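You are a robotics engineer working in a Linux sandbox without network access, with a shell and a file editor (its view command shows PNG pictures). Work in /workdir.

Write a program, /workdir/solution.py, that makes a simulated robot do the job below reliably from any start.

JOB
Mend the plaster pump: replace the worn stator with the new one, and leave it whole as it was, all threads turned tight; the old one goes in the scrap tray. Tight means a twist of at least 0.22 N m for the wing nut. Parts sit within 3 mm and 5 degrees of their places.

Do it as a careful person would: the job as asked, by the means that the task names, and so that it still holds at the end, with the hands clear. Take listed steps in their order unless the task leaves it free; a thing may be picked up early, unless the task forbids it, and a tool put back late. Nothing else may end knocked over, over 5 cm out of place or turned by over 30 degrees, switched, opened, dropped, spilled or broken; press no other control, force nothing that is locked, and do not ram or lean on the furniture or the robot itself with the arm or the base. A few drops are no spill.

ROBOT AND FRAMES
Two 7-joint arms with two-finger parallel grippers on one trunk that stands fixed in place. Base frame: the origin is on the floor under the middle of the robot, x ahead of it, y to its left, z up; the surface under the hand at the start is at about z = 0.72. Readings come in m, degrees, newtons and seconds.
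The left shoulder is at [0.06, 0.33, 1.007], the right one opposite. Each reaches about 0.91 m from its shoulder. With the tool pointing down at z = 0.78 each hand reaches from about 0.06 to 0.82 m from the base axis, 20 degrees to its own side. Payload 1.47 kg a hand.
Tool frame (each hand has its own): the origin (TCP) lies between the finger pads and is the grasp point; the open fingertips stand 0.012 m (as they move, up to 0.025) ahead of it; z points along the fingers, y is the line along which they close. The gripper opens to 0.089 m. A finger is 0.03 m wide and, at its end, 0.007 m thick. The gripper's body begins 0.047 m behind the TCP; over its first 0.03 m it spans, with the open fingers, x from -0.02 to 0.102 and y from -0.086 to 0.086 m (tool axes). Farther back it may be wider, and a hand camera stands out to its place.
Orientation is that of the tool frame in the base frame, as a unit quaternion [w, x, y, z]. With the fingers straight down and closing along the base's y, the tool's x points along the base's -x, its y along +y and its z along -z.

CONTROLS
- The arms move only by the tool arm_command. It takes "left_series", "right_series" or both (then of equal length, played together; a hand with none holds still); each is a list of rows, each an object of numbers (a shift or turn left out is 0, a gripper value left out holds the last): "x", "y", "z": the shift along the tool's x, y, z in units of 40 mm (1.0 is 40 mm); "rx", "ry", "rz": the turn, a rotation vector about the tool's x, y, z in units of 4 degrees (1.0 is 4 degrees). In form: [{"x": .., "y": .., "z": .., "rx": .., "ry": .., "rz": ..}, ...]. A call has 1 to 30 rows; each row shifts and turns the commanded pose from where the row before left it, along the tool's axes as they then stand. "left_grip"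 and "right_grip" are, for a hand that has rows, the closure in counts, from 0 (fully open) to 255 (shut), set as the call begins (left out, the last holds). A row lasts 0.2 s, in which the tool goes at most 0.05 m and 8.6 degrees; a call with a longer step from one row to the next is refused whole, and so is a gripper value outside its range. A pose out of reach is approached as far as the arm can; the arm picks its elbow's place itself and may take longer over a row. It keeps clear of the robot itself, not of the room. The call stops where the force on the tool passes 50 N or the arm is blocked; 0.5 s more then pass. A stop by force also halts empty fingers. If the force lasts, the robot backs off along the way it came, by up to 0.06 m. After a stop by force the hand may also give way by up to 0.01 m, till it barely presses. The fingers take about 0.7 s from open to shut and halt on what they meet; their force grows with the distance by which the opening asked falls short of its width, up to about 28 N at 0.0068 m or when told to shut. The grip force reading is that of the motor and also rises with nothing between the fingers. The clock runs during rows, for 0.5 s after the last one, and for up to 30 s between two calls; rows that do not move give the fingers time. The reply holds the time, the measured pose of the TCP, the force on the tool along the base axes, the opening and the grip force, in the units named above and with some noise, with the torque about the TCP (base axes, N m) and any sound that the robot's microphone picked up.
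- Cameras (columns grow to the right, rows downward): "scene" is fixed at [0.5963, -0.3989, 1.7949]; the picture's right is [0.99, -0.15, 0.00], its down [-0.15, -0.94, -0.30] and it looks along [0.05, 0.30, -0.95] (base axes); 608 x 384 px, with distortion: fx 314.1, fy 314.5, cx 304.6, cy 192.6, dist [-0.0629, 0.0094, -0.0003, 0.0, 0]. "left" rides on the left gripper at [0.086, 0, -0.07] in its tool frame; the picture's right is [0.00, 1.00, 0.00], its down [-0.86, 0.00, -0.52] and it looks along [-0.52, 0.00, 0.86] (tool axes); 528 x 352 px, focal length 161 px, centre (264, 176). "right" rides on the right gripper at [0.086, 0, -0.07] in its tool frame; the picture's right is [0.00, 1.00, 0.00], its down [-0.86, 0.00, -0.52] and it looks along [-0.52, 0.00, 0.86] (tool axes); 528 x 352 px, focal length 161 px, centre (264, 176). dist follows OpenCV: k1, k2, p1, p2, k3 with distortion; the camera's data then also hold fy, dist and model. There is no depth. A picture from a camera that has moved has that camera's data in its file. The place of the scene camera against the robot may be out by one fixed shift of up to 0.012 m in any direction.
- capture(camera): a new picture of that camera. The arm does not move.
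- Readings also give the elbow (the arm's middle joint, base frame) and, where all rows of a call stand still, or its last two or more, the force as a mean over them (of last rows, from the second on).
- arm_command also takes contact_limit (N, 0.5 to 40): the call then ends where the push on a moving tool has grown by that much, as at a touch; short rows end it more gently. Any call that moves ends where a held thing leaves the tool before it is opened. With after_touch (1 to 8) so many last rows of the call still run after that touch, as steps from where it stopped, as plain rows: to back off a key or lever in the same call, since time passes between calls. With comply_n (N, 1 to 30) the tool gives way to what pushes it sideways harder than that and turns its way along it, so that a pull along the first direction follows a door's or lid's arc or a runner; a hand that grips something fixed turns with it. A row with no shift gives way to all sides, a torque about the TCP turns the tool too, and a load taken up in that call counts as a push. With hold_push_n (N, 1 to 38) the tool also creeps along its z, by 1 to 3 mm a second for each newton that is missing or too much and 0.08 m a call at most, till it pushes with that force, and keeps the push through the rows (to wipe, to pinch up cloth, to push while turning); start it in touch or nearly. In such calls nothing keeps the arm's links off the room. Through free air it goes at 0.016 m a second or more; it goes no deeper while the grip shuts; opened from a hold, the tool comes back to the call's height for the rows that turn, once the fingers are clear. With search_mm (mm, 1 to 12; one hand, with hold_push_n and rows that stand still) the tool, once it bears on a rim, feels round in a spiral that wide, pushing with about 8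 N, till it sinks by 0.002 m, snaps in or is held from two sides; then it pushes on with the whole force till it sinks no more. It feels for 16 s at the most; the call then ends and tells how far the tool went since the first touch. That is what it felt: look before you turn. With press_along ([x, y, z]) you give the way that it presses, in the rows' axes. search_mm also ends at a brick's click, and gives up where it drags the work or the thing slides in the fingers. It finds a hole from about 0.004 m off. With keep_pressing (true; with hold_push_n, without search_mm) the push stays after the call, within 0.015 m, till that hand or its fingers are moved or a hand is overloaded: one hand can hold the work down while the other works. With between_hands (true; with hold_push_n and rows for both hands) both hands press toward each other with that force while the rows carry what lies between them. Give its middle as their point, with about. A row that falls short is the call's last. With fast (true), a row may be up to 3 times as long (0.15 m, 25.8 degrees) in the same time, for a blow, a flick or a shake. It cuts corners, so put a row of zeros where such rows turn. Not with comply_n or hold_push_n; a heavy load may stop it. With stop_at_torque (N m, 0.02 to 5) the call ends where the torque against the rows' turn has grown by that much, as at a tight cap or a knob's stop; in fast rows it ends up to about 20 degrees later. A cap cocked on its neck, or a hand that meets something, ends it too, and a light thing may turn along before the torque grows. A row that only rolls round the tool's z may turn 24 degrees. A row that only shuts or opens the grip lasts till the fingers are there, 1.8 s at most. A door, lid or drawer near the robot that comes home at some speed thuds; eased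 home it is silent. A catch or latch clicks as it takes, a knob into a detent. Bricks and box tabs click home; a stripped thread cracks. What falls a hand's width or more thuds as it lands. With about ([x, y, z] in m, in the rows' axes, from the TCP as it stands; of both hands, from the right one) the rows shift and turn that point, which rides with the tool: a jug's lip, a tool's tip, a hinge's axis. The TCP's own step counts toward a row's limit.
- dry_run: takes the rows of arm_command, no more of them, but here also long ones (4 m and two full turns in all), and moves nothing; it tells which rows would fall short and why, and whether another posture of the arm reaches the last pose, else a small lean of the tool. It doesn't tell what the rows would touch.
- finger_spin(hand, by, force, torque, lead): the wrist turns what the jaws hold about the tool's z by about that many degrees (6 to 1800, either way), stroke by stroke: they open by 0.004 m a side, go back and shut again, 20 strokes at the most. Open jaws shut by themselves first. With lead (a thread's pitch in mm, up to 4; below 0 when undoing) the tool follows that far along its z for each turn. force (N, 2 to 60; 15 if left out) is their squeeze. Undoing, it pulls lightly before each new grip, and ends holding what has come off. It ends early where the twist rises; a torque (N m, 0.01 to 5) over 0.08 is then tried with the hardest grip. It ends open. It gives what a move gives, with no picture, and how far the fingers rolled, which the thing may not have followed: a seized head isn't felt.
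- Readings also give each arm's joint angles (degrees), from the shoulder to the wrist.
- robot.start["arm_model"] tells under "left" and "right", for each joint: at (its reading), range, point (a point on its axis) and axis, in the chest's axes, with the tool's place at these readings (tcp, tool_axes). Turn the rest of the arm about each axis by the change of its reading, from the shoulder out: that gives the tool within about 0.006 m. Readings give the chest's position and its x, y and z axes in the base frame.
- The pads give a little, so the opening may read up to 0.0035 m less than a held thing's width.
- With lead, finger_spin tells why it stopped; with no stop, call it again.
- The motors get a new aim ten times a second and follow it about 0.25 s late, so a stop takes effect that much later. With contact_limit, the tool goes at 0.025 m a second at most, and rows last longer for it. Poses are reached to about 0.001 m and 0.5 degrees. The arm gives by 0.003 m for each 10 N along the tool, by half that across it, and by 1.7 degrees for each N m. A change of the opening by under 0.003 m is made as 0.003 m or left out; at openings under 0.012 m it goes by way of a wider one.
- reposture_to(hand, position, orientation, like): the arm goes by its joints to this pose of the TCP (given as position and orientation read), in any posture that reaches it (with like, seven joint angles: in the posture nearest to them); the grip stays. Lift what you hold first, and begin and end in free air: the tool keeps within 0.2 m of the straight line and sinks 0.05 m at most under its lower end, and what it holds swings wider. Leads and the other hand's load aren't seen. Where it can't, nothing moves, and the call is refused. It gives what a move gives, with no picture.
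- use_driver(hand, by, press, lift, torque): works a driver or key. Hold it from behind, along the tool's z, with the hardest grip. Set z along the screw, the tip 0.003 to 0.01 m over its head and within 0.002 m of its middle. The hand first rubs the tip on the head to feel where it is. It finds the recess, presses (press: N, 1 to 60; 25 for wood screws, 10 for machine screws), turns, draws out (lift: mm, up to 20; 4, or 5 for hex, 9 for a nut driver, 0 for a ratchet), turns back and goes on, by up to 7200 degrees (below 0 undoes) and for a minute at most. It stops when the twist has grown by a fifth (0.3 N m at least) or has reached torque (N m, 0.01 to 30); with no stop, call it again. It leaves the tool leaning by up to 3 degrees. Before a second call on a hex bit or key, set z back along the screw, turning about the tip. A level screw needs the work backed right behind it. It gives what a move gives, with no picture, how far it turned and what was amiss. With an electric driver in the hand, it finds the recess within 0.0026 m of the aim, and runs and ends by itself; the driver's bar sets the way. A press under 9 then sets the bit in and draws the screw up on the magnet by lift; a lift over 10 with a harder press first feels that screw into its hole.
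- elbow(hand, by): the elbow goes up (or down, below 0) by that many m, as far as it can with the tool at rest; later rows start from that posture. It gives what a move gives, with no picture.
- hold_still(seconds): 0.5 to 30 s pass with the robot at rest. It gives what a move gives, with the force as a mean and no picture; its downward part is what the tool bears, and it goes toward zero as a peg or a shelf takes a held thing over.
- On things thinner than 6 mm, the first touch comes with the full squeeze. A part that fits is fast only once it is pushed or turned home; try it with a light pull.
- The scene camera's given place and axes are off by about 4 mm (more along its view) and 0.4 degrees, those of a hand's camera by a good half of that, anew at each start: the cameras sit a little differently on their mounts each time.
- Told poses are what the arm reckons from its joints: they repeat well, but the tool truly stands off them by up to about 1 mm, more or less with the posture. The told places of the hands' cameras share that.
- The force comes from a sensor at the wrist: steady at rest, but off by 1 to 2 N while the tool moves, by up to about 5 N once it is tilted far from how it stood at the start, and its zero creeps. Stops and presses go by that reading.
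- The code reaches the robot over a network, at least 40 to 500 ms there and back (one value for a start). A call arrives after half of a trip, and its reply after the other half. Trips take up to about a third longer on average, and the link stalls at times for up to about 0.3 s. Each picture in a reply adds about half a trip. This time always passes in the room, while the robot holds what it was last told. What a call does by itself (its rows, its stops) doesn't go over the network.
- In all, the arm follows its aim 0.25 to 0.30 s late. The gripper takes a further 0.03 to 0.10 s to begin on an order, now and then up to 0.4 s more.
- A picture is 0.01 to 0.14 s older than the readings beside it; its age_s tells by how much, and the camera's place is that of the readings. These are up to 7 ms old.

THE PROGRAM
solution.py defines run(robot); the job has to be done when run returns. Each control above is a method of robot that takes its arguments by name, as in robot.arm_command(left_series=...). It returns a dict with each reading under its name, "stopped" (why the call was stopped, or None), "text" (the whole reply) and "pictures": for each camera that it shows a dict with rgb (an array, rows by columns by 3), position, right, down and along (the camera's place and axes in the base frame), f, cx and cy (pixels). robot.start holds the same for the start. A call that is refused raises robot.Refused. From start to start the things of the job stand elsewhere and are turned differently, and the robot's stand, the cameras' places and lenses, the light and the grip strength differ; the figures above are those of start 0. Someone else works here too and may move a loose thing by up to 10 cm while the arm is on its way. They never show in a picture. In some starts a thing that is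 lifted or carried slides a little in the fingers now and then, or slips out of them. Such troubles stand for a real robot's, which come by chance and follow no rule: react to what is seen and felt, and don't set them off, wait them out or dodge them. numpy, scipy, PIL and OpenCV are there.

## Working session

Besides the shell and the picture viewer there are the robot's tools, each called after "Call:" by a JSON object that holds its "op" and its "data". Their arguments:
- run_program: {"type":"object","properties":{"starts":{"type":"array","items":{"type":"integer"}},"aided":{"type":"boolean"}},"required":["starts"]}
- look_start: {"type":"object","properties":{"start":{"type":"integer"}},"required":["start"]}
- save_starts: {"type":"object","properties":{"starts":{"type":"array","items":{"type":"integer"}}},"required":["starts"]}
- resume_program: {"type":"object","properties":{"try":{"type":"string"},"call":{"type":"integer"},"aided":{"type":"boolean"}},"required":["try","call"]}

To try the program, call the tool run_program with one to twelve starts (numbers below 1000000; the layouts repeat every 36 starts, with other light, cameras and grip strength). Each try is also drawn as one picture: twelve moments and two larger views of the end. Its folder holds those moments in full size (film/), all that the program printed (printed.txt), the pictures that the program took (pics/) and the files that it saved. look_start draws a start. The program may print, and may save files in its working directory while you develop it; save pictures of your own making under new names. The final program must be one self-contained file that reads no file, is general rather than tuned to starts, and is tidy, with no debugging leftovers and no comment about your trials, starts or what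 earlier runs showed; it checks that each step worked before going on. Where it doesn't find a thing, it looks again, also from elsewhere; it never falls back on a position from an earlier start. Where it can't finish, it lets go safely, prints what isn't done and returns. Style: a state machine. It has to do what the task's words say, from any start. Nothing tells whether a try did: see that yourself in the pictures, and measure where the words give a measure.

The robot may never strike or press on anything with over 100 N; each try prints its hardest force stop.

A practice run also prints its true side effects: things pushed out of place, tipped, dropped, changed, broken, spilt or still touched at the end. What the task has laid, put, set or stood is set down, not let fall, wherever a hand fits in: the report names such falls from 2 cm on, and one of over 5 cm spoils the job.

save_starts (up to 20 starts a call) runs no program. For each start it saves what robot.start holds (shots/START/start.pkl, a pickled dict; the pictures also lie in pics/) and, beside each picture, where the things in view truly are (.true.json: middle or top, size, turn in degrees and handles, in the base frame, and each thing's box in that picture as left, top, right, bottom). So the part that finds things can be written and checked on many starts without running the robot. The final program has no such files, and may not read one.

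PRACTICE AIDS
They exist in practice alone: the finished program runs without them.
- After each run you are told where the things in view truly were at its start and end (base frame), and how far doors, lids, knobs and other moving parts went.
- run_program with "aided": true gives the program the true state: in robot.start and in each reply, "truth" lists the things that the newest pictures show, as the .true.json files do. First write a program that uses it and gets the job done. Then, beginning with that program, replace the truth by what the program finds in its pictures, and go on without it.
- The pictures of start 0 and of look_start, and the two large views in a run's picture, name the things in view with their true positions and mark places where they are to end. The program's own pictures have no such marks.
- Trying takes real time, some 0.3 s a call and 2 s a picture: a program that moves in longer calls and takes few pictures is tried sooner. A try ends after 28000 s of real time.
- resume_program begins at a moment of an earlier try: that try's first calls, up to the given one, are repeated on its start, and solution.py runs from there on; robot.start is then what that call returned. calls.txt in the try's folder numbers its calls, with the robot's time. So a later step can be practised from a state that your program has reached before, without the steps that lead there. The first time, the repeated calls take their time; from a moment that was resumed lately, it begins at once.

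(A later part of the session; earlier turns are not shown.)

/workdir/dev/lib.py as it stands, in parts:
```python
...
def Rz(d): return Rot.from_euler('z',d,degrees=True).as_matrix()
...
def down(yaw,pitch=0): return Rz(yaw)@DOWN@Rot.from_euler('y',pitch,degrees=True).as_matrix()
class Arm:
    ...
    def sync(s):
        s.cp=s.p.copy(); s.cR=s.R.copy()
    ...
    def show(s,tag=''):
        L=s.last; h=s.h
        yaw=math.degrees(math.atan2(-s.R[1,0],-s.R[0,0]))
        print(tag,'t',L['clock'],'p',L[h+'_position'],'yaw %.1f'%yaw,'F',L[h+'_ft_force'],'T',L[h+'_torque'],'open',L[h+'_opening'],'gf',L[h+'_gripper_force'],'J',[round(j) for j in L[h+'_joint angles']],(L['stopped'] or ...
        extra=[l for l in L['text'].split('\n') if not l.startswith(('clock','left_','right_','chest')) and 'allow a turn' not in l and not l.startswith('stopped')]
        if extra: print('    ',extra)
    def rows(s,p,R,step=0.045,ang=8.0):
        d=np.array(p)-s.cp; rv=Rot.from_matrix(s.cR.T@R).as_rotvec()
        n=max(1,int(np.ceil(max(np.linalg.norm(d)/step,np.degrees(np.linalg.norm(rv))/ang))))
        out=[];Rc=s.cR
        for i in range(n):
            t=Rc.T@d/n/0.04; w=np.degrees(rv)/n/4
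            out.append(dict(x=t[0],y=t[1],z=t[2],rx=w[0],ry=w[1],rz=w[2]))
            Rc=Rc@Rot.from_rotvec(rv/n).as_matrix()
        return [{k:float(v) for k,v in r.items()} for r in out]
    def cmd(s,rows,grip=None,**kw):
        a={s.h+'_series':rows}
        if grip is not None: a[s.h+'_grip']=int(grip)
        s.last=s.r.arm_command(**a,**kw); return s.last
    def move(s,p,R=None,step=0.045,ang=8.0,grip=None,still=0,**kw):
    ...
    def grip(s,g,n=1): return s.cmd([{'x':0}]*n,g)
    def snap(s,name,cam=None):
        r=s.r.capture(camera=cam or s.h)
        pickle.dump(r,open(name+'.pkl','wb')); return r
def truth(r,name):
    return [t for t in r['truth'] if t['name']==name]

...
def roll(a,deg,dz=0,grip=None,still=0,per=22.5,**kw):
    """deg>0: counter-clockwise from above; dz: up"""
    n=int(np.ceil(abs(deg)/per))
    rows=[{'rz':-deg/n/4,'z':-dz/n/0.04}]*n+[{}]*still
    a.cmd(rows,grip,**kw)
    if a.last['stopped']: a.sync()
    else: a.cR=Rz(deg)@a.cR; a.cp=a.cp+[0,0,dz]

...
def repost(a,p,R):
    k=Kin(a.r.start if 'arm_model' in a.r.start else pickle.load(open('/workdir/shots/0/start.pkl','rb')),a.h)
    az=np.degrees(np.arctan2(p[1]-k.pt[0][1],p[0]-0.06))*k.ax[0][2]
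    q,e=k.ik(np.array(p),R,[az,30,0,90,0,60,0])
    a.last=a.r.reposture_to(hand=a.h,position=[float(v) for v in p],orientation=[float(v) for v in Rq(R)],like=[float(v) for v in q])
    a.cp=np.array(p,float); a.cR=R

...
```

```bash
cd /workdir; tail -1 runs/013_start0/calls.txt; python3 - <<'EOF'
import re
s=open('runs/013_start0/printed.txt').read()
s=re.sub(r' gf \S+ J \[[^\]]*\]','',s); s=s.replace('\n       ',' '); s=re.sub(r'stopped in (row \d+) \(right hand\): (.{0,25})[^\[]*',r'\1 \2 ',s)
print(s)
EOF
```

```text
260 539.6 s arm_command
in (0.004, 0) t 303.9 p [0.6194, -0.1024, 0.9095] yaw -45.1 F [1.0, 0.0, 1.1] T [0.0, 0.11, 0.02] open 0.0044 row 4 the force on the tool cha [([0.619, -0.101, 0.881], 135.0, 1)]
in (0.003, 0) t 307.4 p [0.619, -0.1025, 0.9093] yaw -45.1 F [1.0, -0.1, 0.9] T [0.01, 0.1, 0.01] open 0.0044 row 5 the force on the tool cha [([0.618, -0.101, 0.881], 135.0, 1)]
in (0.002, 0) t 310.9 p [0.6183, -0.1012, 0.9088] yaw -45.1 F [0.4, -0.4, 0.6] T [0.04, 0.14, 0.02] open 0.0044 row 4 the force on the tool cha [([0.618, -0.1, 0.88], 135.0, 1)]
in (0, 0.002) t 314.3 p [0.618, -0.0979, 0.9095] yaw -45.1 F [0.9, -0.4, 1.0] T [0.08, 0.08, 0.01] open 0.0044 row 4 the force on the tool cha [([0.617, -0.097, 0.881], 135.0, 1)]
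in (0, 0.0012) t 317.9 p [0.6179, -0.0991, 0.9093] yaw -45.1 F [0.8, -0.6, 1.0] T [0.07, 0.09, 0.01] open 0.0044 row 5 the force on the tool cha [([0.617, -0.098, 0.881], 135.0, 1)]
in (0.001, 0) t 321.7 p [0.6172, -0.1012, 0.9038] yaw -45.1 F [0.0, -0.7, 0.5] T [0.05, 0.06, 0.0] open 0.0044 row 7 the force on the tool cha [([0.617, -0.1, 0.875], 135.0, 0)]
in t 326.9 p [0.6175, -0.1007, 0.9088] yaw -45.1 F [-1.8, -1.6, 0.7] T [-0.07, 0.15, 0.03] open 0.0044 row 5 the force on the tool cha [([0.617, -0.1, 0.88], 135.0, 0)]
turn 0 t 330.7 p [0.6172, -0.1015, 0.9051] yaw 135.0 F [2.6, -2.0, -2.4] T [0.01, 0.03, 0.06] open 0.0044  [([0.617, -0.1, 0.874], -45.0, 0)]
pull t 332.0 p [0.6172, -0.1015, 0.9051] yaw 135.0 F [6.4, -0.8, -10.0] T [0.03, -0.03, 0.04] open 0.0044  [([0.617, -0.1, 0.874], -45.0, 0)]
turn 1 t 340.5 p [0.6173, -0.1009, 0.9054] yaw 134.8 F [-0.9, -3.0, 0.8] T [-0.01, 0.1, 0.05] open 0.0044  [([0.617, -0.1, 0.874], 135.0, 0)]
pull t 341.8 p [0.6173, -0.1008, 0.9054] yaw 135.0 F [2.6, -2.0, -9.7] T [-0.02, 0.06, -0.02] open 0.0044  [([0.617, -0.1, 0.874], 135.0, 0)]
turn 2 t 350.7 p [0.6175, -0.1014, 0.907] yaw 134.7 F [2.3, -2.4, 2.4] T [0.02, 0.12, 0.04] open 0.0044  [([0.617, -0.1, 0.873], -45.0, 0)]
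pull t 352.1 p [0.6175, -0.1014, 0.9071] yaw 134.7 F [6.1, -1.0, -4.6] T [0.1, 0.01, 0.06] open 0.0044  [([0.617, -0.1, 0.873], -45.0, 0)]
turn 3 t 360.6 p [0.6172, -0.1009, 0.9058] yaw 134.7 F [-1.2, -3.4, 1.2] T [0.04, 0.06, 0.05] open 0.0044  [([0.617, -0.1, 0.873], 135.0, 0)]
turn 4 t 367.9 p [0.6171, -0.1009, 0.9052] yaw 134.8 F [-2.5, -3.3, 2.1] T [-0.04, 0.07, 0.05] open 0.0044  [([0.617, -0.1, 0.872], -45.0, 0)]
turn 5 t 375.8 p [0.6175, -0.1016, 0.9039] yaw 135.0 F [1.8, -2.4, 0.6] T [0.01, 0.03, 0.03] open 0.0044  [([0.617, -0.1, 0.871], 135.0, 0)]
turn 6 t 383.2 p [0.6173, -0.1013, 0.9038] yaw 134.8 F [-1.8, -2.1, 2.7] T [-0.04, 0.07, 0.06] open 0.0044  [([0.617, -0.1, 0.871], -45.0, 0)]
turn 7 t 390.6 p [0.6173, -0.1012, 0.9021] yaw 134.8 F [-1.1, -2.4, 1.1] T [-0.02, 0.06, 0.05] open 0.0044  [([0.617, -0.1, 0.87], 135.0, 0)]
turn 8 t 398.0 p [0.6171, -0.1013, 0.9019] yaw 134.8 F [-0.4, -2.7, 0.8] T [0.04, 0.16, 0.05] open 0.0044  [([0.617, -0.1, 0.869], -45.0, 0)]
turn 9 t 405.3 p [0.6174, -0.1014, 0.9009] yaw 134.9 F [0.3, -2.1, 0.9] T [-0.06, 0.07, 0.01] open 0.0044  [([0.617, -0.1, 0.869], 135.0, 0)]
turn 10 t 412.6 p [0.6172, -0.1011, 0.9002] yaw 134.5 F [-1.1, -2.7, 0.9] T [0.01, 0.1, 0.04] open 0.0044  [([0.617, -0.1, 0.868], -45.0, 0)]
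slow 11 t 420.0 p [0.6166, -0.1001, 0.9] yaw -74.9 F [0.4, -0.3, 0.6] T [0.0, 0.05, -0.01] open 0.0044  [([0.617, -0.1, 0.868], -75.0, 0)]
slow 11 t 422.7 p [0.6172, -0.1003, 0.8999] yaw -105.0 F [0.3, -0.2, 0.3] T [0.01, 0.04, 0.04] open 0.0044  [([0.617, -0.1, 0.868], -105.0, 0)]
slow 11 t 425.1 p [0.6175, -0.1005, 0.8999] yaw -135.1 F [0.6, -0.2, 1.1] T [0.0, 0.05, 0.02] open 0.0044  [([0.617, -0.1, 0.868], -135.0, 0)]
slow 11 t 427.8 p [0.6176, -0.1008, 0.8998] yaw -164.9 F [2.8, -2.0, 0.5] T [0.07, 0.06, 0.05] open 0.0044  [([0.617, -0.1, 0.868], -165.0, 0)]
slow 11 t 430.1 p [0.6174, -0.1011, 0.8995] yaw 165.2 F [2.7, -1.9, 0.9] T [-0.01, 0.02, 0.05] open 0.0044  [([0.617, -0.1, 0.868], 165.0, 0)]
slow 11 t 432.5 p [0.6172, -0.1014, 0.8994] yaw 135.1 F [3.1, -1.5, 0.3] T [-0.02, 0.12, 0.05] open 0.0044  [([0.617, -0.1, 0.868], 135.0, 0)]
slow 12 t 439.4 p [0.6168, -0.1002, 0.9001] yaw -74.9 F [0.2, -0.3, 0.3] T [0.01, 0.02, 0.02] open 0.0044  [([0.617, -0.1, 0.867], 105.0, 0)]
slow 12 t 441.7 p [0.6173, -0.1004, 0.8999] yaw -105.0 F [0.6, 0.0, 0.8] T [-0.02, 0.05, 0.02] open 0.0044  [([0.617, -0.1, 0.867], 75.0, 0)]
slow 12 t 444.4 p [0.6176, -0.1006, 0.8998] yaw -134.8 F [0.7, 0.0, 0.4] T [-0.03, 0.06, 0.02] open 0.0044  [([0.617, -0.1, 0.867], 45.0, 0)]
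slow 12 t 446.8 p [0.6178, -0.1009, 0.8997] yaw -165.1 F [2.6, -1.6, 0.6] T [0.01, 0.01, 0.03] open 0.0044  [([0.617, -0.1, 0.867], 15.0, 0)]
slow 12 t 449.5 p [0.6176, -0.101, 0.8995] yaw 164.9 F [2.8, -2.1, 0.2] T [0.02, 0.04, 0.06] open 0.0044  [([0.617, -0.1, 0.867], -15.0, 0)]
slow 12 t 451.8 p [0.6175, -0.1014, 0.8995] yaw 135.2 F [2.8, -1.5, 0.2] T [0.0, 0.07, 0.06] open 0.0044  [([0.617, -0.1, 0.867], -45.0, 0)]
slow 13 t 459.3 p [0.6169, -0.1005, 0.8995] yaw -74.9 F [0.6, -0.6, 0.8] T [0.05, 0.04, 0.0] open 0.0044  [([0.617, -0.1, 0.867], -75.0, 0)]
slow 13 t 463.2 p [0.6172, -0.1005, 0.8994] yaw -105.1 F [0.3, -0.3, 0.0] T [0.04, 0.01, 0.03] open 0.0044  [([0.617, -0.1, 0.867], -105.0, 0)]
slow 13 t 465.5 p [0.6174, -0.1007, 0.8993] yaw -135.0 F [-0.8, -2.6, 0.5] T [0.06, 0.01, 0.04] open 0.0044  [([0.617, -0.1, 0.867], -135.0, 0)]
slow 13 t 467.8 p [0.6174, -0.1008, 0.8992] yaw -165.1 F [2.7, -2.5, 0.6] T [0.05, 0.09, 0.05] open 0.0044  [([0.617, -0.1, 0.867], -165.0, 0)]
slow 13 t 470.2 p [0.6175, -0.101, 0.8992] yaw 165.2 F [2.4, -2.2, 0.4] T [-0.05, 0.04, 0.06] open 0.0044  [([0.617, -0.1, 0.866], 165.0, 0)]
slow 13 t 472.5 p [0.6173, -0.1012, 0.8991] yaw 135.2 F [3.2, -2.8, 0.3] T [0.1, 0.15, 0.06] open 0.0044  [([0.617, -0.1, 0.866], 135.0, 0)]
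slow 14 t 480.2 p [0.617, -0.1007, 0.9008] yaw -75.2 F [-1.5, -2.9, 2.5] T [0.03, 0.14, 0.05] open 0.0039  [([0.617, -0.1, 0.866], 105.0, 0)]
slow 14 t 482.5 p [0.6172, -0.1007, 0.9007] yaw -104.8 F [-2.7, -2.7, 2.7] T [0.0, 0.1, 0.03] open 0.0039  [([0.617, -0.1, 0.866], 75.0, 0)]
slow 14 t 484.8 p [0.6173, -0.1008, 0.9006] yaw -135.0 F [-3.0, -2.6, 2.3] T [-0.03, 0.04, 0.02] open 0.0039  [([0.617, -0.1, 0.866], 45.0, 0)]
slow 14 t 487.1 p [0.6174, -0.1008, 0.9005] yaw -165.1 F [-2.6, -2.6, 2.9] T [-0.02, 0.1, 0.05] open 0.0039  [([0.617, -0.1, 0.866], 15.0, 0)]
slow 14 t 489.5 p [0.6174, -0.101, 0.9005] yaw 164.9 F [-1.2, -2.2, 1.1] T [-0.06, 0.12, 0.05] open 0.0039  [([0.617, -0.1, 0.866], -15.0, 0)]
slow 14 t 491.8 p [0.6174, -0.1011, 0.9003] yaw 135.0 F [-1.6, -2.3, 1.1] T [-0.01, 0.12, 0.04] open 0.0039  [([0.617, -0.1, 0.866], -45.0, 0)]
slow 15 t 499.1 p [0.6168, -0.1, 0.8998] yaw -74.7 F [-2.6, -1.3, 0.9] T [-0.01, 0.09, 0.05] open 0.0044  [([0.617, -0.1, 0.866], -75.0, 0)]
slow 15 t 501.4 p [0.6171, -0.1001, 0.9] yaw -104.8 F [0.5, -0.2, 0.3] T [0.0, 0.07, 0.01] open 0.0044  [([0.617, -0.1, 0.865], -105.0, 0)]
slow 15 t 504.1 p [0.6175, -0.1003, 0.8999] yaw -135.0 F [0.2, -0.4, 0.3] T [0.02, 0.01, 0.05] open 0.0044  [([0.617, -0.1, 0.865], -135.0, 0)]
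slow 15 t 506.4 p [0.6176, -0.1006, 0.8998] yaw -164.9 F [2.2, -1.9, 0.4] T [-0.02, 0.06, 0.04] open 0.0044  [([0.617, -0.1, 0.865], -165.0, 0)]
slow 15 t 508.7 p [0.6177, -0.1014, 0.8997] yaw 164.8 F [2.8, -3.0, 1.0] T [0.0, 0.08, -0.02] open 0.0044  [([0.617, -0.1, 0.865], 165.0, 0)]
slow 15 t 511.8 p [0.6175, -0.1017, 0.8996] yaw 134.8 F [1.6, -4.0, 1.2] T [0.01, 0.11, 0.0] open 0.0044  [([0.617, -0.1, 0.865], 135.0, 0)]
tight t 516.8 p [0.6175, -0.0994, 0.9002] yaw -49.9 F [0.5, 0.0, 0.6] T [-0.03, 0.08, 0.01] open 0.0504  [([0.617, -0.1, 0.865], 135.0, 0)]
tight t 518.3 p [0.6175, -0.0996, 0.9001] yaw -54.9 F [0.5, -0.2, 0.7] T [0.01, 0.07, 0.01] open 0.0504  [([0.617, -0.1, 0.865], 135.0, 0)]
tight t 519.8 p [0.617, -0.0996, 0.9001] yaw -59.9 F [0.3, -0.2, 0.3] T [0.01, 0.04, 0.01] open 0.0504  [([0.617, -0.1, 0.865], 135.0, 0)]
tight t 521.4 p [0.617, -0.0995, 0.9] yaw -65.0 F [0.5, -0.1, 0.3] T [0.0, 0.07, 0.01] open 0.0504  [([0.617, -0.1, 0.865], 135.0, 0)]
tight t 522.9 p [0.6171, -0.0996, 0.8999] yaw -69.8 F [0.4, -0.1, 0.5] T [-0.01, 0.07, 0.02] open 0.0504  [([0.617, -0.1, 0.865], 135.0, 0)]
tight t 524.4 p [0.617, -0.0996, 0.8998] yaw -75.0 F [0.5, -0.1, 0.7] T [0.0, 0.07, 0.01] open 0.0504  [([0.617, -0.1, 0.865], 135.0, 0)]
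tight t 525.9 p [0.617, -0.0996, 0.9001] yaw -80.2 F [0.4, 0.0, 0.2] T [-0.02, 0.06, 0.01] open 0.0504  [([0.617, -0.1, 0.865], 135.0, 0)]
tight t 527.4 p [0.6171, -0.0999, 0.8999] yaw -85.2 F [0.7, 0.2, 0.5] T [-0.05, 0.11, 0.0] open 0.0504  [([0.617, -0.1, 0.865], 135.0, 0)]
tight t 528.9 p [0.617, -0.0996, 0.9] yaw -90.0 F [0.7, -0.1, 0.3] T [-0.02, 0.1, 0.01] open 0.0504  [([0.617, -0.1, 0.865], 135.0, 0)]
tight t 530.4 p [0.6171, -0.0998, 0.8999] yaw -94.9 F [0.9, 0.1, 0.4] T [-0.04, 0.13, 0.01] open 0.0504  [([0.617, -0.1, 0.865], 135.0, 0)]
tight t 531.9 p [0.6172, -0.0993, 0.8999] yaw -100.0 F [0.1, 0.2, 0.4] T [-0.05, 0.01, 0.01] open 0.0504  [([0.617, -0.1, 0.865], 135.0, 0)]
tight t 533.5 p [0.6171, -0.0996, 0.8999] yaw -105.0 F [0.5, -0.5, 0.3] T [0.05, 0.07, 0.01] open 0.0504  [([0.617, -0.1, 0.865], 135.0, 0)]
tight t 535.0 p [0.6169, -0.0998, 0.9006] yaw -110.1 F [0.6, -0.1, 0.2] T [-0.02, 0.08, 0.0] open 0.0504  [([0.617, -0.1, 0.865], 135.0, 0)]
tight t 536.5 p [0.6169, -0.1, 0.9003] yaw -114.8 F [0.5, -0.5, 0.7] T [0.04, 0.07, 0.01] open 0.0504  [([0.617, -0.1, 0.865], 135.0, 0)]
tight t 538.1 p [0.6168, -0.0994, 0.9002] yaw -120.0 F [0.0, 1.5, 0.4] T [-0.02, 0.1, 0.03] open 0.0504  [([0.617, -0.1, 0.865], 135.0, 0)]
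tight t 539.6 p [0.6171, -0.0986, 0.9005] yaw -125.0 F [0.3, 2.6, 0.4] T [0.0, 0.17, 0.06] open 0.0499  [([0.617, -0.1, 0.865], 135.0, 0)]
522.6381034851074
```

```bash
cd /workdir; python3 - <<'EOF'
s=open('dev/lib.py').read()
a=s.index("    def rows(s,p,R"); b=s.index("    def cmd(s,rows")
s=s[:a]+'''    def rows(s,p,R,step=0.045,ang=8.0):
        p=np.array(p,float); d=p-s.cp; rv=Rot.from_matrix(s.cR.T@R).as_rotvec()
        n=max(1,int(np.ceil(max(np.linalg.norm(d)/step,np.degrees(np.linalg.norm(rv))/ang)-1e-6)))
        out=[];Rc=s.cR;pc=s.cp.copy()
        for i in range(1,n+1):
            t=np.round(Rc.T@(s.cp+d*i/n-pc),4)
            w=np.round(np.degrees(Rot.from_matrix(Rc.T@s.cR@Rot.from_rotvec(rv*i/n).as_matrix()).as_rotvec()),1)
            pc=pc+Rc@t; Rc=Rc@Rot.from_rotvec(np.radians(w)).as_matrix()
            out.append(dict(zip(('x','y','z','rx','ry','rz'),[float(v) for v in np.r_[t/0.04,w/4]])))
        return out
'''+s[b:]
a=s.index("    rows=[{'rz':-deg/n/4"); b=s.index("    a.cmd(rows,grip,**kw)")
s=s[:a]+"""    zz=np.diff(np.round(np.linspace(0,dz,n+1),4)); ww=np.diff(np.round(np.linspace(0,deg,n+1),1))
    rows=[{'rz':-float(w)/4,'z':-float(z)/0.04} for w,z in zip(ww,zz)]+[{}]*still
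"""+s[b:]
open('dev/lib.py','w').write(s)
EOF
cat > dev/pr.py <<'EOF'
import re,sys
s=open(sys.argv[1]+'/printed.txt').read()
s=re.sub(r' gf \S+ J \[[^\]]*\]','',s); s=s.replace('\n       ',' '); s=re.sub(r'stopped in (row \d+) \(\w+ hand\): (.{0,25})[^\[\n]*',r'\1 \2 ',s)
print(s)
EOF
cat > solution.py <<'EOF'
import sys; sys.path.insert(0,'/workdir/dev')
from lib import *
import time
C=np.array([0.658,-0.141,0.])
def L(x,y,z): return C+Rz(-45)@np.array([x,y,z])
def t1(a): print('      ',[(t['centre'],t['yaw'],t['tilt']) for t in a.last['truth'] if t['name'] in('wing nut','outlet flange') and t['centre'][2]>0.8])
def run(robot):
    t0=time.time()
    a=Arm(robot,'right'); a.cR=down(-45); a.cp=L(-0.058,0,0.915)
    def up(z): a.move(np.r_[a.cp[:2],z])
    def start(x,offs):
        for off in offs:
            a.move(L(x+off[0],off[1],0.912),still=1); a.show('over'); t1(a)
            a.cmd([{}]*3,hold_push_n=6,search_mm=4); a.show('search %s'%(off,)); t1(a); a.sync(); a.cR=down(-45)
            if off is not offs[-1]: up(0.913)
        n=L(x,0,0); z=a.p[2]
        for k in range(11):
            roll(a,-180,-0.0006)
            if k in(0,1,10): a.show('turn %d'%k); t1(a)
            a.cmd([{}]*2+[{'rz':-22.5/4}]*8,110); a.cR=down(-45)
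            a.move(n+[0,0,0.901-0.000625*(k+1)],grip=255,still=1)
    start(-0.058,[(0.003,0.001),(0.0015,-0.001)])
    a.grip(110); up(0.93)
    P=L(0.06,-0.14,0)
    a.move(P+[0,0,0.93],grip=110); a.move(P+[0,0,0.7595],step=0.03); a.grip(255); up(0.93)
    a.move(L(0.058,0,0.93))
    start(0.058,[(0,0.0015)])
    a.snap('v0')
    roll(a,-150,-0.0005); a.show('x'); t1(a)
    for j in range(12):
        roll(a,-10,per=5,still=2); a.show('B'); t1(a)
        if abs(a.last['right_torque'][2])>0.3: break
    print(time.time()-t0)
EOF
```

```text
(no output)
```

Call:
{"op": "resume_program", "data": {"try": "012_start0", "call": 145, "aided": true}}

```text
start 0: the program ran to its end; ended at 518 s after 94 calls; force stops 0; side effects: worm nut1 is still touched; picture: runs/014_start0/film.png
truly, at the start (base frame, m): new stator middle [0.683, -0.327, 0.77], turned -128.0 degrees; outlet flange middle [0.658, -0.141, 0.869], turned -45.0 degrees; wing nut middle [0.617, -0.1, 0.867], turned -45.0 degrees; wing nut middle [0.699, -0.182, 0.867], turned -45.0 degrees; worn stator middle [0.658, -0.141, 0.796], turned -45.0 degrees; worm scrap top [0.427, -0.076, 0.724], turned -58.0 degrees
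truly, at the end (base frame, m): new stator middle [0.658, -0.141, 0.796], turned -127.0 degrees; outlet flange middle [0.659, -0.141, 0.869], turned -45.0 degrees; wing nut middle [0.617, -0.1, 0.868], turned -45.0 degrees; wing nut middle [0.699, -0.182, 0.867], turned 45.0 degrees; worn stator middle [0.427, -0.076, 0.774], turned -45.0 degrees; worm scrap top [0.427, -0.076, 0.724], turned -58.0 degrees; switch rocker middle [0.888, -0.307, 0.727], turned -45.0 degrees; socket cover middle [0.824, -0.371, 0.727], turned -45.0 degrees; pump leaflet middle [0.939, 0.038, 0.853], turned -48.0 degrees; scrap tray middle [0.427, -0.076, 0.737], turned -58.0 degrees; wall box middle [0.895, -0.435, 0.743], turned -45.0 degrees; wall box middle [0.967, -0.362, 0.743], turned -45.0 degrees; wall box middle [1.039, -0.29, 0.743], turned -45.0 degrees
0.02, 0.08, 0.04] open 0.0044 gf 26.2 J [18, 40, -7, 72, 5, 67, 56] 
       [([0.658, -0.141, 0.869], -45.0, 0), ([0.617, -0.1, 0.868], -45.0, 0), ([0.699, -0.182, 0.867], 135.0, 0)]
B t 506.0 p [0.6982, -0.183, 0.8943] yaw 124.6 F [-1.5, -3.2, 3.2] T [-0.13, 0.06, 0.02] open 0.0044 gf 26.0 J [19, 40, -9, 73, 6, 67, 65] 
       [([0.658, -0.141, 0.869], -45.0, 0), ([0.617, -0.1, 0.868], -45.0, 0), ([0.699, -0.182, 0.867], 125.0, 0)]
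B t 507.6 p [0.6984, -0.1831, 0.8943] yaw 114.7 F [-3.0, -3.2, 3.2] T [-0.18, 0.1, 0.05] open 0.0044 gf 26.8 J [20, 41, -11, 72, 8, 67, 74] 
       [([0.658, -0.141, 0.869], -45.0, 0), ([0.617, -0.1, 0.868], -45.0, 0), ([0.699, -0.182, 0.867], 115.0, 0)]
B t 509.1 p [0.6983, -0.1831, 0.8943] yaw 104.9 F [-0.8, -2.8, 2.9] T [-0.19, 0.11, 0.05] open 0.0044 gf 25.7 J [21, 40, -13, 72, 9, 67, 84] 
       [([0.658, -0.141, 0.869], -45.0, 0), ([0.617, -0.1, 0.868], -45.0, 0), ([0.699, -0.182, 0.867], 105.0, 0)]
B t 510.6 p [0.6983, -0.1831, 0.8943] yaw 95.0 F [-1.0, -2.7, 3.3] T [-0.24, 0.08, 0.05] open 0.0044 gf 25.5 J [22, 41, -14, 72, 10, 67, 93] 
       [([0.658, -0.141, 0.869], -45.0, 0), ([0.617, -0.1, 0.868], -45.0, 0), ([0.699, -0.182, 0.867], 95.0, 0)]
B t 512.1 p [0.6983, -0.183, 0.8942] yaw 84.6 F [-0.2, -3.0, 3.4] T [-0.23, 0.14, 0.05] open 0.0044 gf 25.7 J [24, 41, -16, 72, 11, 67, 103] 
       [([0.658, -0.141, 0.869], -45.0, 0), ([0.617, -0.1, 0.868], -45.0, 0), ([0.699, -0.182, 0.867], 85.0, 0)]
B t 513.7 p [0.6984, -0.1831, 0.8942] yaw 74.7 F [-3.2, -2.8, 4.5] T [-0.16, 0.21, 0.06] open 0.0044 gf 26.5 J [25, 42, -18, 72, 13, 68, 112] 
       [([0.658, -0.141, 0.869], -45.0, 0), ([0.617, -0.1, 0.868], -45.0, 0), ([0.699, -0.182, 0.867], 75.0, 0)]
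B t 515.2 p [0.6983, -0.1832, 0.8942] yaw 65.0 F [-0.7, -2.6, 3.2] T [-0.21, 0.16, 0.07] open 0.0044 gf 26.3 J [26, 42, -20, 72, 14, 68, 121] 
       [([0.658, -0.141, 0.869], -45.0, 0), ([0.617, -0.1, 0.868], -45.0, 0), ([0.699, -0.182, 0.867], 65.0, 0)]
B t 516.8 p [0.6983, -0.1831, 0.8942] yaw 54.9 F [-0.9, -2.9, 3.4] T [-0.03, 0.13, 0.13] open 0.0044 gf 26.4 J [27, 42, -21, 72, 15, 68, 130] 
       [([0.658, -0.141, 0.869], -45.0, 0), ([0.617, -0.1, 0.868], -45.0, 0), ([0.699, -0.182, 0.867], 55.0, 0)]
B t 518.3 p [0.6982, -0.1831, 0.8942] yaw 45.0 F [-1.1, -2.7, 3.1] T [-0.08, 0.17, 0.19] open 0.0044 gf 26.6 J [28, 42, -23, 72, 16, 68, 140] 
       [([0.659, -0.141, 0.869], -45.0, 0), ([0.617, -0.1, 0.868], -45.0, 0), ([0.699, -0.182, 0.867], 45.0, 0)]
584.8626546859741
```

```bash
cd /workdir; tail -1 runs/014_start0/calls.txt; python3 dev/pr.py runs/014_start0 | head -32
```

```text
239 518.3 s arm_command
over t 302.6 p [0.6198, -0.1014, 0.9123] yaw -45.1 F [0.3, -0.3, 0.1] T [0.02, 0.03, 0.02] open 0.0044  [([0.658, -0.141, 0.869], -45.0, 0), ([0.619, -0.101, 0.884], 135.0, 1)]
search (0.003, 0.001) t 309.6 p [0.6169, -0.1011, 0.9037] yaw -45.2 F [1.0, -0.2, 1.0] T [0.05, 0.1, 0.01] open 0.0044 row 3 it sank and bears again,  
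     ['the right tool went since the first touch: [-0.0029, 0.0002, -0.0056]'] [([0.658, -0.141, 0.869], -45.0, 0), ([0.617, -0.1, 0.875], 135.0, 0)]
over t 311.6 p [0.6179, -0.1022, 0.9116] yaw -45.2 F [0.5, -0.4, 0.2] T [0.04, 0.06, 0.01] open 0.0044  [([0.658, -0.141, 0.869], -45.0, 0), ([0.618, -0.101, 0.883], 135.0, 0)]
search (0.0015, -0.001) t 317.7 p [0.6168, -0.1014, 0.9037] yaw -45.2 F [0.9, 0.3, 0.9] T [0.04, 0.07, 0.01] open 0.0044 row 3 it sank and bears again,  
     ['the right tool went since the first touch: [-0.0003, -0.0002, -0.0001]'] [([0.658, -0.141, 0.869], -45.0, 0), ([0.617, -0.1, 0.875], 135.0, 0)]
turn 0 t 320.1 p [0.6164, -0.1009, 0.903] yaw 135.0 F [0.6, 0.5, -0.6] T [-0.07, -0.04, 0.02] open 0.0044  [([0.658, -0.141, 0.869], -45.0, 0), ([0.617, -0.1, 0.874], -45.0, 0)]
turn 1 t 326.7 p [0.617, -0.1013, 0.9006] yaw 134.6 F [-1.1, -3.3, 2.4] T [-0.03, 0.18, 0.05] open 0.0044  [([0.658, -0.141, 0.869], -45.0, 0), ([0.617, -0.1, 0.874], 135.0, 0)]
turn 10 t 390.0 p [0.617, -0.1014, 0.8947] yaw 134.8 F [-0.5, -2.8, 1.3] T [-0.15, 0.04, 0.04] open 0.0044  [([0.658, -0.141, 0.869], -45.0, 0), ([0.617, -0.1, 0.868], -45.0, 0)]
over t 409.1 p [0.6986, -0.1813, 0.9133] yaw -45.0 F [0.3, -0.5, -0.1] T [0.05, 0.04, 0.02] open 0.0044  [([0.658, -0.141, 0.869], -45.0, 0), ([0.617, -0.1, 0.868], -45.0, 0), ([0.697, -0.179, 0.887], 135.0, 0)]
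search (0, 0.0015) t 414.8 p [0.6998, -0.1845, 0.9019] yaw -45.0 F [0.9, 0.7, 0.6] T [-0.06, 0.04, 0.02] open 0.0044 row 3 it sank and bears again,  
     ['the right tool went since the first touch: [0.0003, -0.0028, -0.0056]'] [([0.658, -0.141, 0.869], -45.0, 0), ([0.617, -0.1, 0.868], -45.0, 0), ([0.699, -0.182, 0.875], 135.0, 0)]
turn 0 t 417.1 p [0.6974, -0.1821, 0.9012] yaw 135.1 F [-5.3, 1.3, 1.3] T [-0.05, 0.13, 0.04] open 0.0044  [([0.658, -0.141, 0.869], -45.0, 0), ([0.617, -0.1, 0.868], -45.0, 0), ([0.699, -0.182, 0.874], -45.0, 0)]
turn 1 t 424.6 p [0.6987, -0.1832, 0.9011] yaw 135.1 F [-1.9, -2.2, 4.5] T [-0.13, 0.11, 0.05] open 0.0044  [([0.658, -0.141, 0.869], -45.0, 0), ([0.617, -0.1, 0.868], -45.0, 0), ([0.699, -0.182, 0.874], 135.0, 0)]
turn 10 t 492.4 p [0.6988, -0.1834, 0.8946] yaw 135.0 F [-1.0, -3.0, 3.3] T [-0.13, 0.15, 0.04] open 0.0044  [([0.658, -0.141, 0.869], -45.0, 0), ([0.617, -0.1, 0.868], -45.0, 0), ([0.699, -0.182, 0.868], -45.0, 0)]
x t 500.0 p [0.6987, -0.183, 0.8945] yaw 164.6 F [-3.2, -3.2, 3.0] T [-0.1, 0.04, 0.05] open 0.0044  [([0.658, -0.141, 0.869], -45.0, 0), ([0.617, -0.1, 0.868], -45.0, 0), ([0.699, -0.182, 0.868], 165.0, 0)]
B t 501.5 p [0.6987, -0.183, 0.8945] yaw 154.7 F [-3.6, -2.8, 3.3] T [-0.11, 0.09, 0.05] open 0.0044  [([0.658, -0.141, 0.869], -45.0, 0), ([0.617, -0.1, 0.868], -45.0, 0), ([0.699, -0.182, 0.868], 155.0, 0)]
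B t 503.0 p [0.6983, -0.1831, 0.8944] yaw 144.6 F [-3.3, -3.2, 3.4] T [-0.17, 0.07, 0.03] open 0.0044  [([0.658, -0.141, 0.869], -45.0, 0), ([0.617, -0.1, 0.868], -45.0, 0), ([0.699, -0.182, 0.867], 145.0, 0)]
B t 504.5 p [0.6983, -0.183, 0.8944] yaw 134.7 F [-1.2, -3.4, 2.9] T [0.02, 0.08, 0.04] open 0.0044  [([0.658, -0.141, 0.869], -45.0, 0), ([0.617, -0.1, 0.868], -45.0, 0), ([0.699, -0.182, 0.867], 135.0, 0)]
B t 506.0 p [0.6982, -0.183, 0.8943] yaw 124.6 F [-1.5, -3.2, 3.2] T [-0.13, 0.06, 0.02] open 0.0044  [([0.658, -0.141, 0.869], -45.0, 0), ([0.617, -0.1, 0.868], -45.0, 0), ([0.699, -0.182, 0.867], 125.0, 0)]
B t 507.6 p [0.6984, -0.1831, 0.8943] yaw 114.7 F [-3.0, -3.2, 3.2] T [-0.18, 0.1, 0.05] open 0.0044  [([0.658, -0.141, 0.869], -45.0, 0), ([0.617, -0.1, 0.868], -45.0, 0), ([0.699, -0.182, 0.867], 115.0, 0)]
B t 509.1 p [0.6983, -0.1831, 0.8943] yaw 104.9 F [-0.8, -2.8, 2.9] T [-0.19, 0.11, 0.05] open 0.0044  [([0.658, -0.141, 0.869], -45.0, 0), ([0.617, -0.1, 0.868], -45.0, 0), ([0.699, -0.182, 0.867], 105.0, 0)]
B t 510.6 p [0.6983, -0.1831, 0.8943] yaw 95.0 F [-1.0, -2.7, 3.3] T [-0.24, 0.08, 0.05] open 0.0044  [([0.658, -0.141, 0.869], -45.0, 0), ([0.617, -0.1, 0.868], -45.0, 0), ([0.699, -0.182, 0.867], 95.0, 0)]
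B t 512.1 p [0.6983, -0.183, 0.8942] yaw 84.6 F [-0.2, -3.0, 3.4] T [-0.23, 0.14, 0.05] open 0.0044  [([0.658, -0.141, 0.869], -45.0, 0), ([0.617, -0.1, 0.868], -45.0, 0), ([0.699, -0.182, 0.867], 85.0, 0)]
B t 513.7 p [0.6984, -0.1831, 0.8942] yaw 74.7 F [-3.2, -2.8, 4.5] T [-0.16, 0.21, 0.06] open 0.0044  [([0.658, -0.141, 0.869], -45.0, 0), ([0.617, -0.1, 0.868], -45.0, 0), ([0.699, -0.182, 0.867], 75.0, 0)]
B t 515.2 p [0.6983, -0.1832, 0.8942] yaw 65.0 F [-0.7, -2.6, 3.2] T [-0.21, 0.16, 0.07] open 0.0044  [([0.658, -0.141, 0.869], -45.0, 0), ([0.617, -0.1, 0.868], -45.0, 0), ([0.699, -0.182, 0.867], 65.0, 0)]
B t 516.8 p [0.6983, -0.1831, 0.8942] yaw 54.9 F [-0.9, -2.9, 3.4] T [-0.03, 0.13, 0.13] open 0.0044  [([0.658, -0.141, 0.869], -45.0, 0), ([0.617, -0.1, 0.868], -45.0, 0), ([0.699, -0.182, 0.867], 55.0, 0)]
B t 518.3 p [0.6982, -0.1831, 0.8942] yaw 45.0 F [-1.1, -2.7, 3.1] T [-0.08, 0.17, 0.19] open 0.0044  [([0.659, -0.141, 0.869], -45.0, 0), ([0.617, -0.1, 0.868], -45.0, 0), ([0.699, -0.182, 0.867], 45.0, 0)]
584.8626546859741
```

```bash
cd /workdir; cat >> dev/lib.py <<'EOF'

def gather(robot):
    f=truth(robot.start,'outlet flange')[0]; c=np.array(f['centre'])*[1,1,0]; psi=f['yaw']
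    h='left' if c[1]>0 else 'right'
    a=Arm(robot,h); sh=np.array([0.06,0.33 if h=='left' else -0.33,0])
    d=c-sh; az=np.degrees(np.arctan2(d[1],d[0])); home=az+180
    s=sh+d*min(1,0.56/np.linalg.norm(d))
    repost(a,s+[0,0,1.07],down(home)); a.show('s'); a.snap('s0')
    roll(a,-120); a.snap('s1'); roll(a,240); a.snap('s2')
    a.move(c+[0,0,0.955],down(home+120)); a.snap('c0'); a.show()
    roll(a,-240); a.snap('c1')
    roll(a,120); a.move(c+[0,0,0.955],down(home,25)); a.snap('c2'); a.show()
    a.move(c+[0,0,0.955],down(home,-15)); a.snap('c3'); a.show()
    a.move(c+[0,0,0.955],down(home))
    return a,c,psi,home
EOF
cat > solution.py <<'EOF'
import sys; sys.path.insert(0,'/workdir/dev')
from lib import *
import time
def run(robot):
    t0=time.time(); print('begin',time.strftime('%X'))
    a,c,psi,home=gather(robot)
    for sh in (0.0005,0.001,0.002):
        try: a.cmd([{'rz':5,'x':sh/0.04},{'rz':-5,'x':0}]); a.cp=a.cp+a.cR@[sh,0,0]; print(sh,'ok')
        except robot.Refused as e: print(sh,e)
    n=c+Rz(psi)@[-0.058,0,0]
    a.move(n+[0,0,0.95],down(psi+180),grip=110); a.move(n+[0,0,0.894]); a.grip(255)
    for j in range(10):
        roll(a,-10,per=5,still=2); a.show('B')
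        if abs(a.last[a.h+'_torque'][2])>0.9: break
    print(time.time()-t0)
EOF
```

```text
(no output)
```

Call:
{"op": "run_program", "data": {"starts": [1,2,6,23], "aided": true}}

```text
start 1: the program ran to its end; ended at 30 s after 23 calls; force stops 0; side effects: worm nut0 is still touched; picture: runs/015_start1/film.png
truly, at the start (base frame, m): new stator middle [0.843, -0.153, 0.77], turned 152.0 degrees; outlet flange middle [0.658, -0.212, 0.869], turned -45.0 degrees; wing nut middle [0.617, -0.171, 0.867], turned -45.0 degrees; wing nut middle [0.699, -0.253, 0.867], turned -45.0 degrees; worn stator middle [0.658, -0.212, 0.796], turned -45.0 degrees; worm scrap top [0.496, -0.067, 0.724], turned -51.0 degrees; scrap tray middle [0.496, -0.067, 0.737], turned -51.0 degrees
truly, at the end (base frame, m): new stator middle [0.843, -0.153, 0.77], turned 152.0 degrees; outlet flange middle [0.658, -0.212, 0.869], turned -45.0 degrees; wing nut middle [0.617, -0.171, 0.867], turned -45.0 degrees; wing nut middle [0.699, -0.253, 0.867], turned -45.0 degrees; worn stator middle [0.658, -0.212, 0.796], turned -45.0 degrees; worm scrap top [0.496, -0.067, 0.724], turned -51.0 degrees; scrap tray middle [0.496, -0.067, 0.737], turned -51.0 degrees; switch rocker middle [0.888, -0.378, 0.727], turned -45.0 degrees; socket cover middle [0.824, -0.442, 0.727], turned -45.0 degrees; pump leaflet middle [0.907, 0.079, 0.853], turned -45.0 degrees
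begin 00:21:32
s t 3.8 p [0.6098, -0.2215, 1.0694] yaw -168.9 F [0.1, -0.1, -0.1] T [0.0, 0.01, -0.01] open 0.0888 gf 0.0 J [11, 17, 0, 78, 0, 84, 0] 
 t 10.6 p [0.6582, -0.2117, 0.9555] yaw -48.8 F [0.1, 0.2, 0.6] T [-0.01, 0.01, 0.0] open 0.0888 gf 0.0 J [1, 29, 13, 81, -7, 71, -116] 
 t 17.4 p [0.6581, -0.2111, 0.9559] yaw -168.8 F [-0.1, 0.2, 0.2] T [-0.03, 0.0, -0.02] open 0.0888 gf 0.2 J [16, 12, -5, 114, 2, 29, -1] 
 t 19.5 p [0.6575, -0.2122, 0.9551] yaw -168.6 F [0.2, 0.2, -0.3] T [-0.02, 0.02, 0.01] open 0.0888 gf 0.1 J [13, 48, -4, 48, 3, 100, -2] 
0.0005 ok
0.001 ok
0.002 row 1 steps farther than a row can; nothing moved
B t 29.5 p [0.6166, -0.1709, 0.894] yaw 126.5 F [-0.1, -0.1, 0.2] T [-0.05, -0.02, 0.91] open 0.0087 gf 27.9 J [28, 25, -14, 96, 7, 59, 65] 
47.41051149368286

start 2: the program ran to its end; ended at 30 s after 23 calls; force stops 0; side effects: worm nut0 is still touched; picture: runs/015_start2/film.png
truly, at the start (base frame, m): new stator middle [0.501, 0.32, 0.77], turned 125.0 degrees; outlet flange middle [0.515, 0.465, 0.869], turned 0.0 degrees; wing nut middle [0.457, 0.465, 0.867], turned 0.0 degrees; wing nut middle [0.573, 0.465, 0.867], turned 0.0 degrees; worn stator middle [0.515, 0.465, 0.796], turned 0.0 degrees; worm scrap top [0.309, 0.39, 0.724], turned 30.0 degrees; pump leaflet middle [0.47, 0.717, 0.853], turned 3.0 degrees; scrap tray middle [0.309, 0.39, 0.737], turned 30.0 degrees
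truly, at the end (base frame, m): new stator middle [0.501, 0.32, 0.77], turned 125.0 degrees; outlet flange middle [0.515, 0.465, 0.869], turned 0.0 degrees; wing nut middle [0.457, 0.465, 0.867], turned 0.0 degrees; wing nut middle [0.573, 0.465, 0.867], turned 0.0 degrees; worn stator middle [0.515, 0.465, 0.796], turned 0.0 degrees; worm scrap top [0.309, 0.39, 0.724], turned 30.0 degrees; scrap tray middle [0.309, 0.39, 0.737], turned 30.0 degrees; pump leaflet middle [0.47, 0.717, 0.853], turned 3.0 degrees; switch rocker middle [0.795, 0.51, 0.727], turned 0.0 degrees; socket cover middle [0.795, 0.42, 0.727], turned 0.0 degrees
begin 00:21:30
s t 3.9 p [0.5152, 0.4647, 1.0699] yaw -163.4 F [-0.1, 0.2, 0.4] T [-0.03, -0.01, 0.0] open 0.0889 gf 0.0 J [-15, -1, -2, 101, 0, 80, 0] 
 t 10.9 p [0.5156, 0.4652, 0.955] yaw -43.6 F [0.0, -0.1, 0.4] T [0.01, 0.0, 0.0] open 0.0889 gf 0.1 J [-14, 2, -3, 117, 0, 61, 120] 
 t 17.9 p [0.5149, 0.4647, 0.9549] yaw -163.6 F [-0.5, 0.4, 0.7] T [-0.08, -0.01, -0.03] open 0.0889 gf 0.0 J [-19, -12, 3, 142, 1, 26, -1] 
 t 20.1 p [0.5152, 0.4651, 0.955] yaw -163.4 F [0.2, 0.0, -0.4] T [0.01, 0.04, 0.0] open 0.0889 gf 0.0 J [-19, 13, 2, 100, 0, 81, 0] 
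0.0005 ok
0.001 ok
0.002 row 1 steps farther than a row can; nothing moved
B t 29.5 p [0.4566, 0.4649, 0.894] yaw 171.6 F [0.3, -1.5, 0.3] T [-0.04, 0.08, 0.92] open 0.0088 gf 28.0 J [-18, -4, 0, 134, 0, 50, -27] 
43.791621685028076

start 6: the program ran to its end; ended at 43 s after 32 calls; force stops 0; side effects: worm nut0 is still touched; picture: runs/015_start6/film.png
truly, at the start (base frame, m): new stator middle [0.793, -0.192, 0.77], turned -22.0 degrees; outlet flange middle [0.693, -0.247, 0.869], turned -45.0 degrees; wing nut middle [0.652, -0.206, 0.867], turned -45.0 degrees; wing nut middle [0.734, -0.288, 0.867], turned -45.0 degrees; worn stator middle [0.693, -0.247, 0.796], turned -45.0 degrees; worm scrap top [0.518, -0.12, 0.724], turned -47.0 degrees; scrap tray middle [0.518, -0.12, 0.737], turned -47.0 degrees
truly, at the end (base frame, m): new stator middle [0.793, -0.192, 0.77], turned -22.0 degrees; outlet flange middle [0.693, -0.247, 0.869], turned -45.0 degrees; wing nut middle [0.652, -0.206, 0.867], turned -45.0 degrees; wing nut middle [0.734, -0.288, 0.867], turned -45.0 degrees; worn stator middle [0.693, -0.247, 0.796], turned -45.0 degrees; worm scrap top [0.518, -0.12, 0.724], turned -47.0 degrees; scrap tray middle [0.518, -0.12, 0.737], turned -47.0 degrees; pump leaflet middle [0.872, 0.004, 0.853], turned -36.0 degrees; switch rocker middle [0.923, -0.413, 0.727], turned -45.0 degrees; socket cover middle [0.859, -0.477, 0.727], turned -45.0 degrees
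begin 00:21:34
s t 3.7 p [0.6155, -0.257, 1.0698] yaw -172.5 F [0.0, -0.2, 0.2] T [0.03, -0.01, 0.0] open 0.0888 gf 0.0 J [6, 17, 1, 78, 0, 85, 0] 
 t 10.9 p [0.6933, -0.247, 0.9557] yaw -52.5 F [-0.2, -0.1, -0.1] T [0.01, -0.03, 0.0] open 0.0888 gf 0.0 J [-2, 36, 14, 70, -8, 75, -116] 
 t 18.3 p [0.6929, -0.2474, 0.9542] yaw -172.4 F [-0.3, -0.2, 0.1] T [0.03, -0.06, -0.01] open 0.0888 gf 0.0 J [13, 17, -6, 106, 4, 31, -3] 
 t 20.4 p [0.693, -0.2476, 0.9551] yaw -172.5 F [-0.1, 0.1, -0.1] T [-0.01, -0.01, 0.01] open 0.0888 gf 0.0 J [9, 58, -5, 29, 4, 105, -1] 
     ['right hand out of reach, approached as far as the arm can: row 5 (row 5: the arm is stretched; short by 0.0 m and 3.0 degrees)']
0.0005 ok
0.001 ok
0.002 row 1 steps farther than a row can; nothing moved
B t 29.9 p [0.6547, -0.2087, 0.8951] yaw 126.7 F [-3.6, -4.6, 5.3] T [-0.08, 0.14, 0.84] open 0.0087 gf 27.6 J [26, 29, -17, 92, 9, 58, 59] 
B t 31.3 p [0.655, -0.2097, 0.8951] yaw 116.2 F [-2.2, -5.3, 4.6] T [-0.15, 0.08, 0.86] open 0.0137 gf 27.8 J [27, 29, -19, 92, 10, 58, 69] 
B t 32.7 p [0.6553, -0.2112, 0.8951] yaw 106.1 F [-4.5, -7.7, 6.4] T [-0.14, 0.13, 0.84] open 0.0179 gf 27.8 J [28, 30, -20, 92, 11, 58, 78] 
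B t 34.1 p [0.6547, -0.2129, 0.8948] yaw 96.0 F [-4.7, -9.3, 6.7] T [-0.17, 0.21, 0.82] open 0.0221 gf 28.0 J [29, 30, -22, 92, 12, 58, 88] 
B t 35.5 p [0.6543, -0.2159, 0.8946] yaw 85.7 F [-6.6, -12.2, 6.3] T [-0.27, 0.19, 0.77] open 0.0241 gf 28.4 J [31, 30, -24, 92, 13, 58, 98] 
B t 36.9 p [0.6604, -0.2168, 0.8972] yaw 74.5 F [7.8, -10.1, 5.4] T [-0.16, -0.12, 0.04] open 0.0109 gf 27.6 J [32, 30, -26, 92, 14, 58, 108] 
B t 38.3 p [0.6604, -0.2157, 0.8972] yaw 64.6 F [8.2, -9.5, 5.2] T [-0.11, -0.11, 0.01] open 0.0112 gf 28.1 J [35, 31, -30, 92, 16, 58, 116] 
B t 39.7 p [0.6607, -0.2151, 0.8973] yaw 54.6 F [8.8, -9.4, 4.9] T [-0.19, -0.1, -0.03] open 0.0109 gf 28.4 J [36, 32, -31, 92, 18, 58, 126] 
B t 41.1 p [0.6612, -0.2147, 0.8975] yaw 44.9 F [10.6, -8.2, 4.8] T [-0.07, -0.22, 0.04] open 0.0101 gf 28.3 J [37, 32, -33, 91, 19, 58, 135] 
B t 42.5 p [0.6614, -0.2149, 0.8975] yaw 34.7 F [11.9, -8.2, 4.1] T [-0.1, -0.29, 0.11] open 0.0104 gf 27.9 J [39, 32, -35, 92, 20, 58, 144] 
88.7488329410553

start 23: the program ran to its end; ended at 27 s after 23 calls; force stops 0; side effects: worm nut0 is still touched; picture: runs/015_start23/film.png
truly, at the start (base frame, m): new stator middle [0.667, 0.23, 0.77], turned -130.0 degrees; outlet flange middle [0.665, 0.365, 0.869], turned 0.0 degrees; wing nut middle [0.607, 0.365, 0.867], turned 0.0 degrees; wing nut middle [0.723, 0.365, 0.867], turned 0.0 degrees; worn stator middle [0.665, 0.365, 0.796], turned 0.0 degrees; worm scrap top [0.452, 0.355, 0.724], turned -19.0 degrees; scrap tray middle [0.452, 0.355, 0.737], turned -19.0 degrees
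truly, at the end (base frame, m): new stator middle [0.667, 0.23, 0.77], turned -130.0 degrees; outlet flange middle [0.665, 0.365, 0.869], turned 0.0 degrees; wing nut middle [0.607, 0.365, 0.867], turned 0.0 degrees; wing nut middle [0.723, 0.365, 0.867], turned 0.0 degrees; worn stator middle [0.665, 0.365, 0.796], turned 0.0 degrees; worm scrap top [0.452, 0.355, 0.724], turned -19.0 degrees; scrap tray middle [0.452, 0.355, 0.737], turned -19.0 degrees; pump leaflet middle [0.598, 0.648, 0.853], turned 2.0 degrees; switch rocker middle [0.945, 0.41, 0.727], turned 0.0 degrees; socket cover middle [0.945, 0.32, 0.727], turned 0.0 degrees
begin 00:21:31
s t 3.6 p [0.6192, 0.3617, 1.0705] yaw -176.6 F [0.2, 0.6, 0.1] T [-0.1, 0.02, -0.01] open 0.0888 gf 0.1 J [-4, 17, 1, 78, 0, 85, 0] 
 t 9.8 p [0.6645, 0.3653, 0.9556] yaw -56.6 F [0.3, -0.1, 1.0] T [0.01, 0.04, 0.0] open 0.0888 gf 0.2 J [6, 28, -12, 82, 6, 71, 116] 
 t 16.4 p [0.6649, 0.3653, 0.9545] yaw -176.7 F [1.4, -0.1, -0.7] T [0.04, 0.14, 0.0] open 0.0888 gf 0.0 J [-7, 11, 4, 114, -2, 29, 1] 
 t 18.2 p [0.6652, 0.3653, 0.9543] yaw -176.7 F [-0.2, 0.3, 0.1] T [-0.05, -0.05, 0.01] open 0.0888 gf 0.0 J [-5, 46, 4, 51, -2, 98, 1] 
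0.0005 ok
0.001 ok
0.002 row 1 steps farther than a row can; nothing moved
B t 26.5 p [0.6067, 0.3652, 0.8942] yaw 171.7 F [0.3, -0.4, 0.1] T [0.0, -0.01, 0.92] open 0.0088 gf 27.9 J [-10, 19, 7, 105, -3, 56, -10] 
41.74483823776245
```

```bash
cd /workdir; ls runs; for r in runs/01[5-8]*; do head -1 $r/printed.txt; tail -1 $r/printed.txt; done
```

```text
003_start0
004_start0
005_start0
006_start0
007_start0
008_start0
009_start0
010_start0
011_start0
012_start0
013_start0
014_start0
015_start1
015_start2
015_start23
015_start6
begin 00:21:32
47.41051149368286
begin 00:21:30
43.791621685028076
begin 00:21:31
41.74483823776245
begin 00:21:34
88.7488329410553
```

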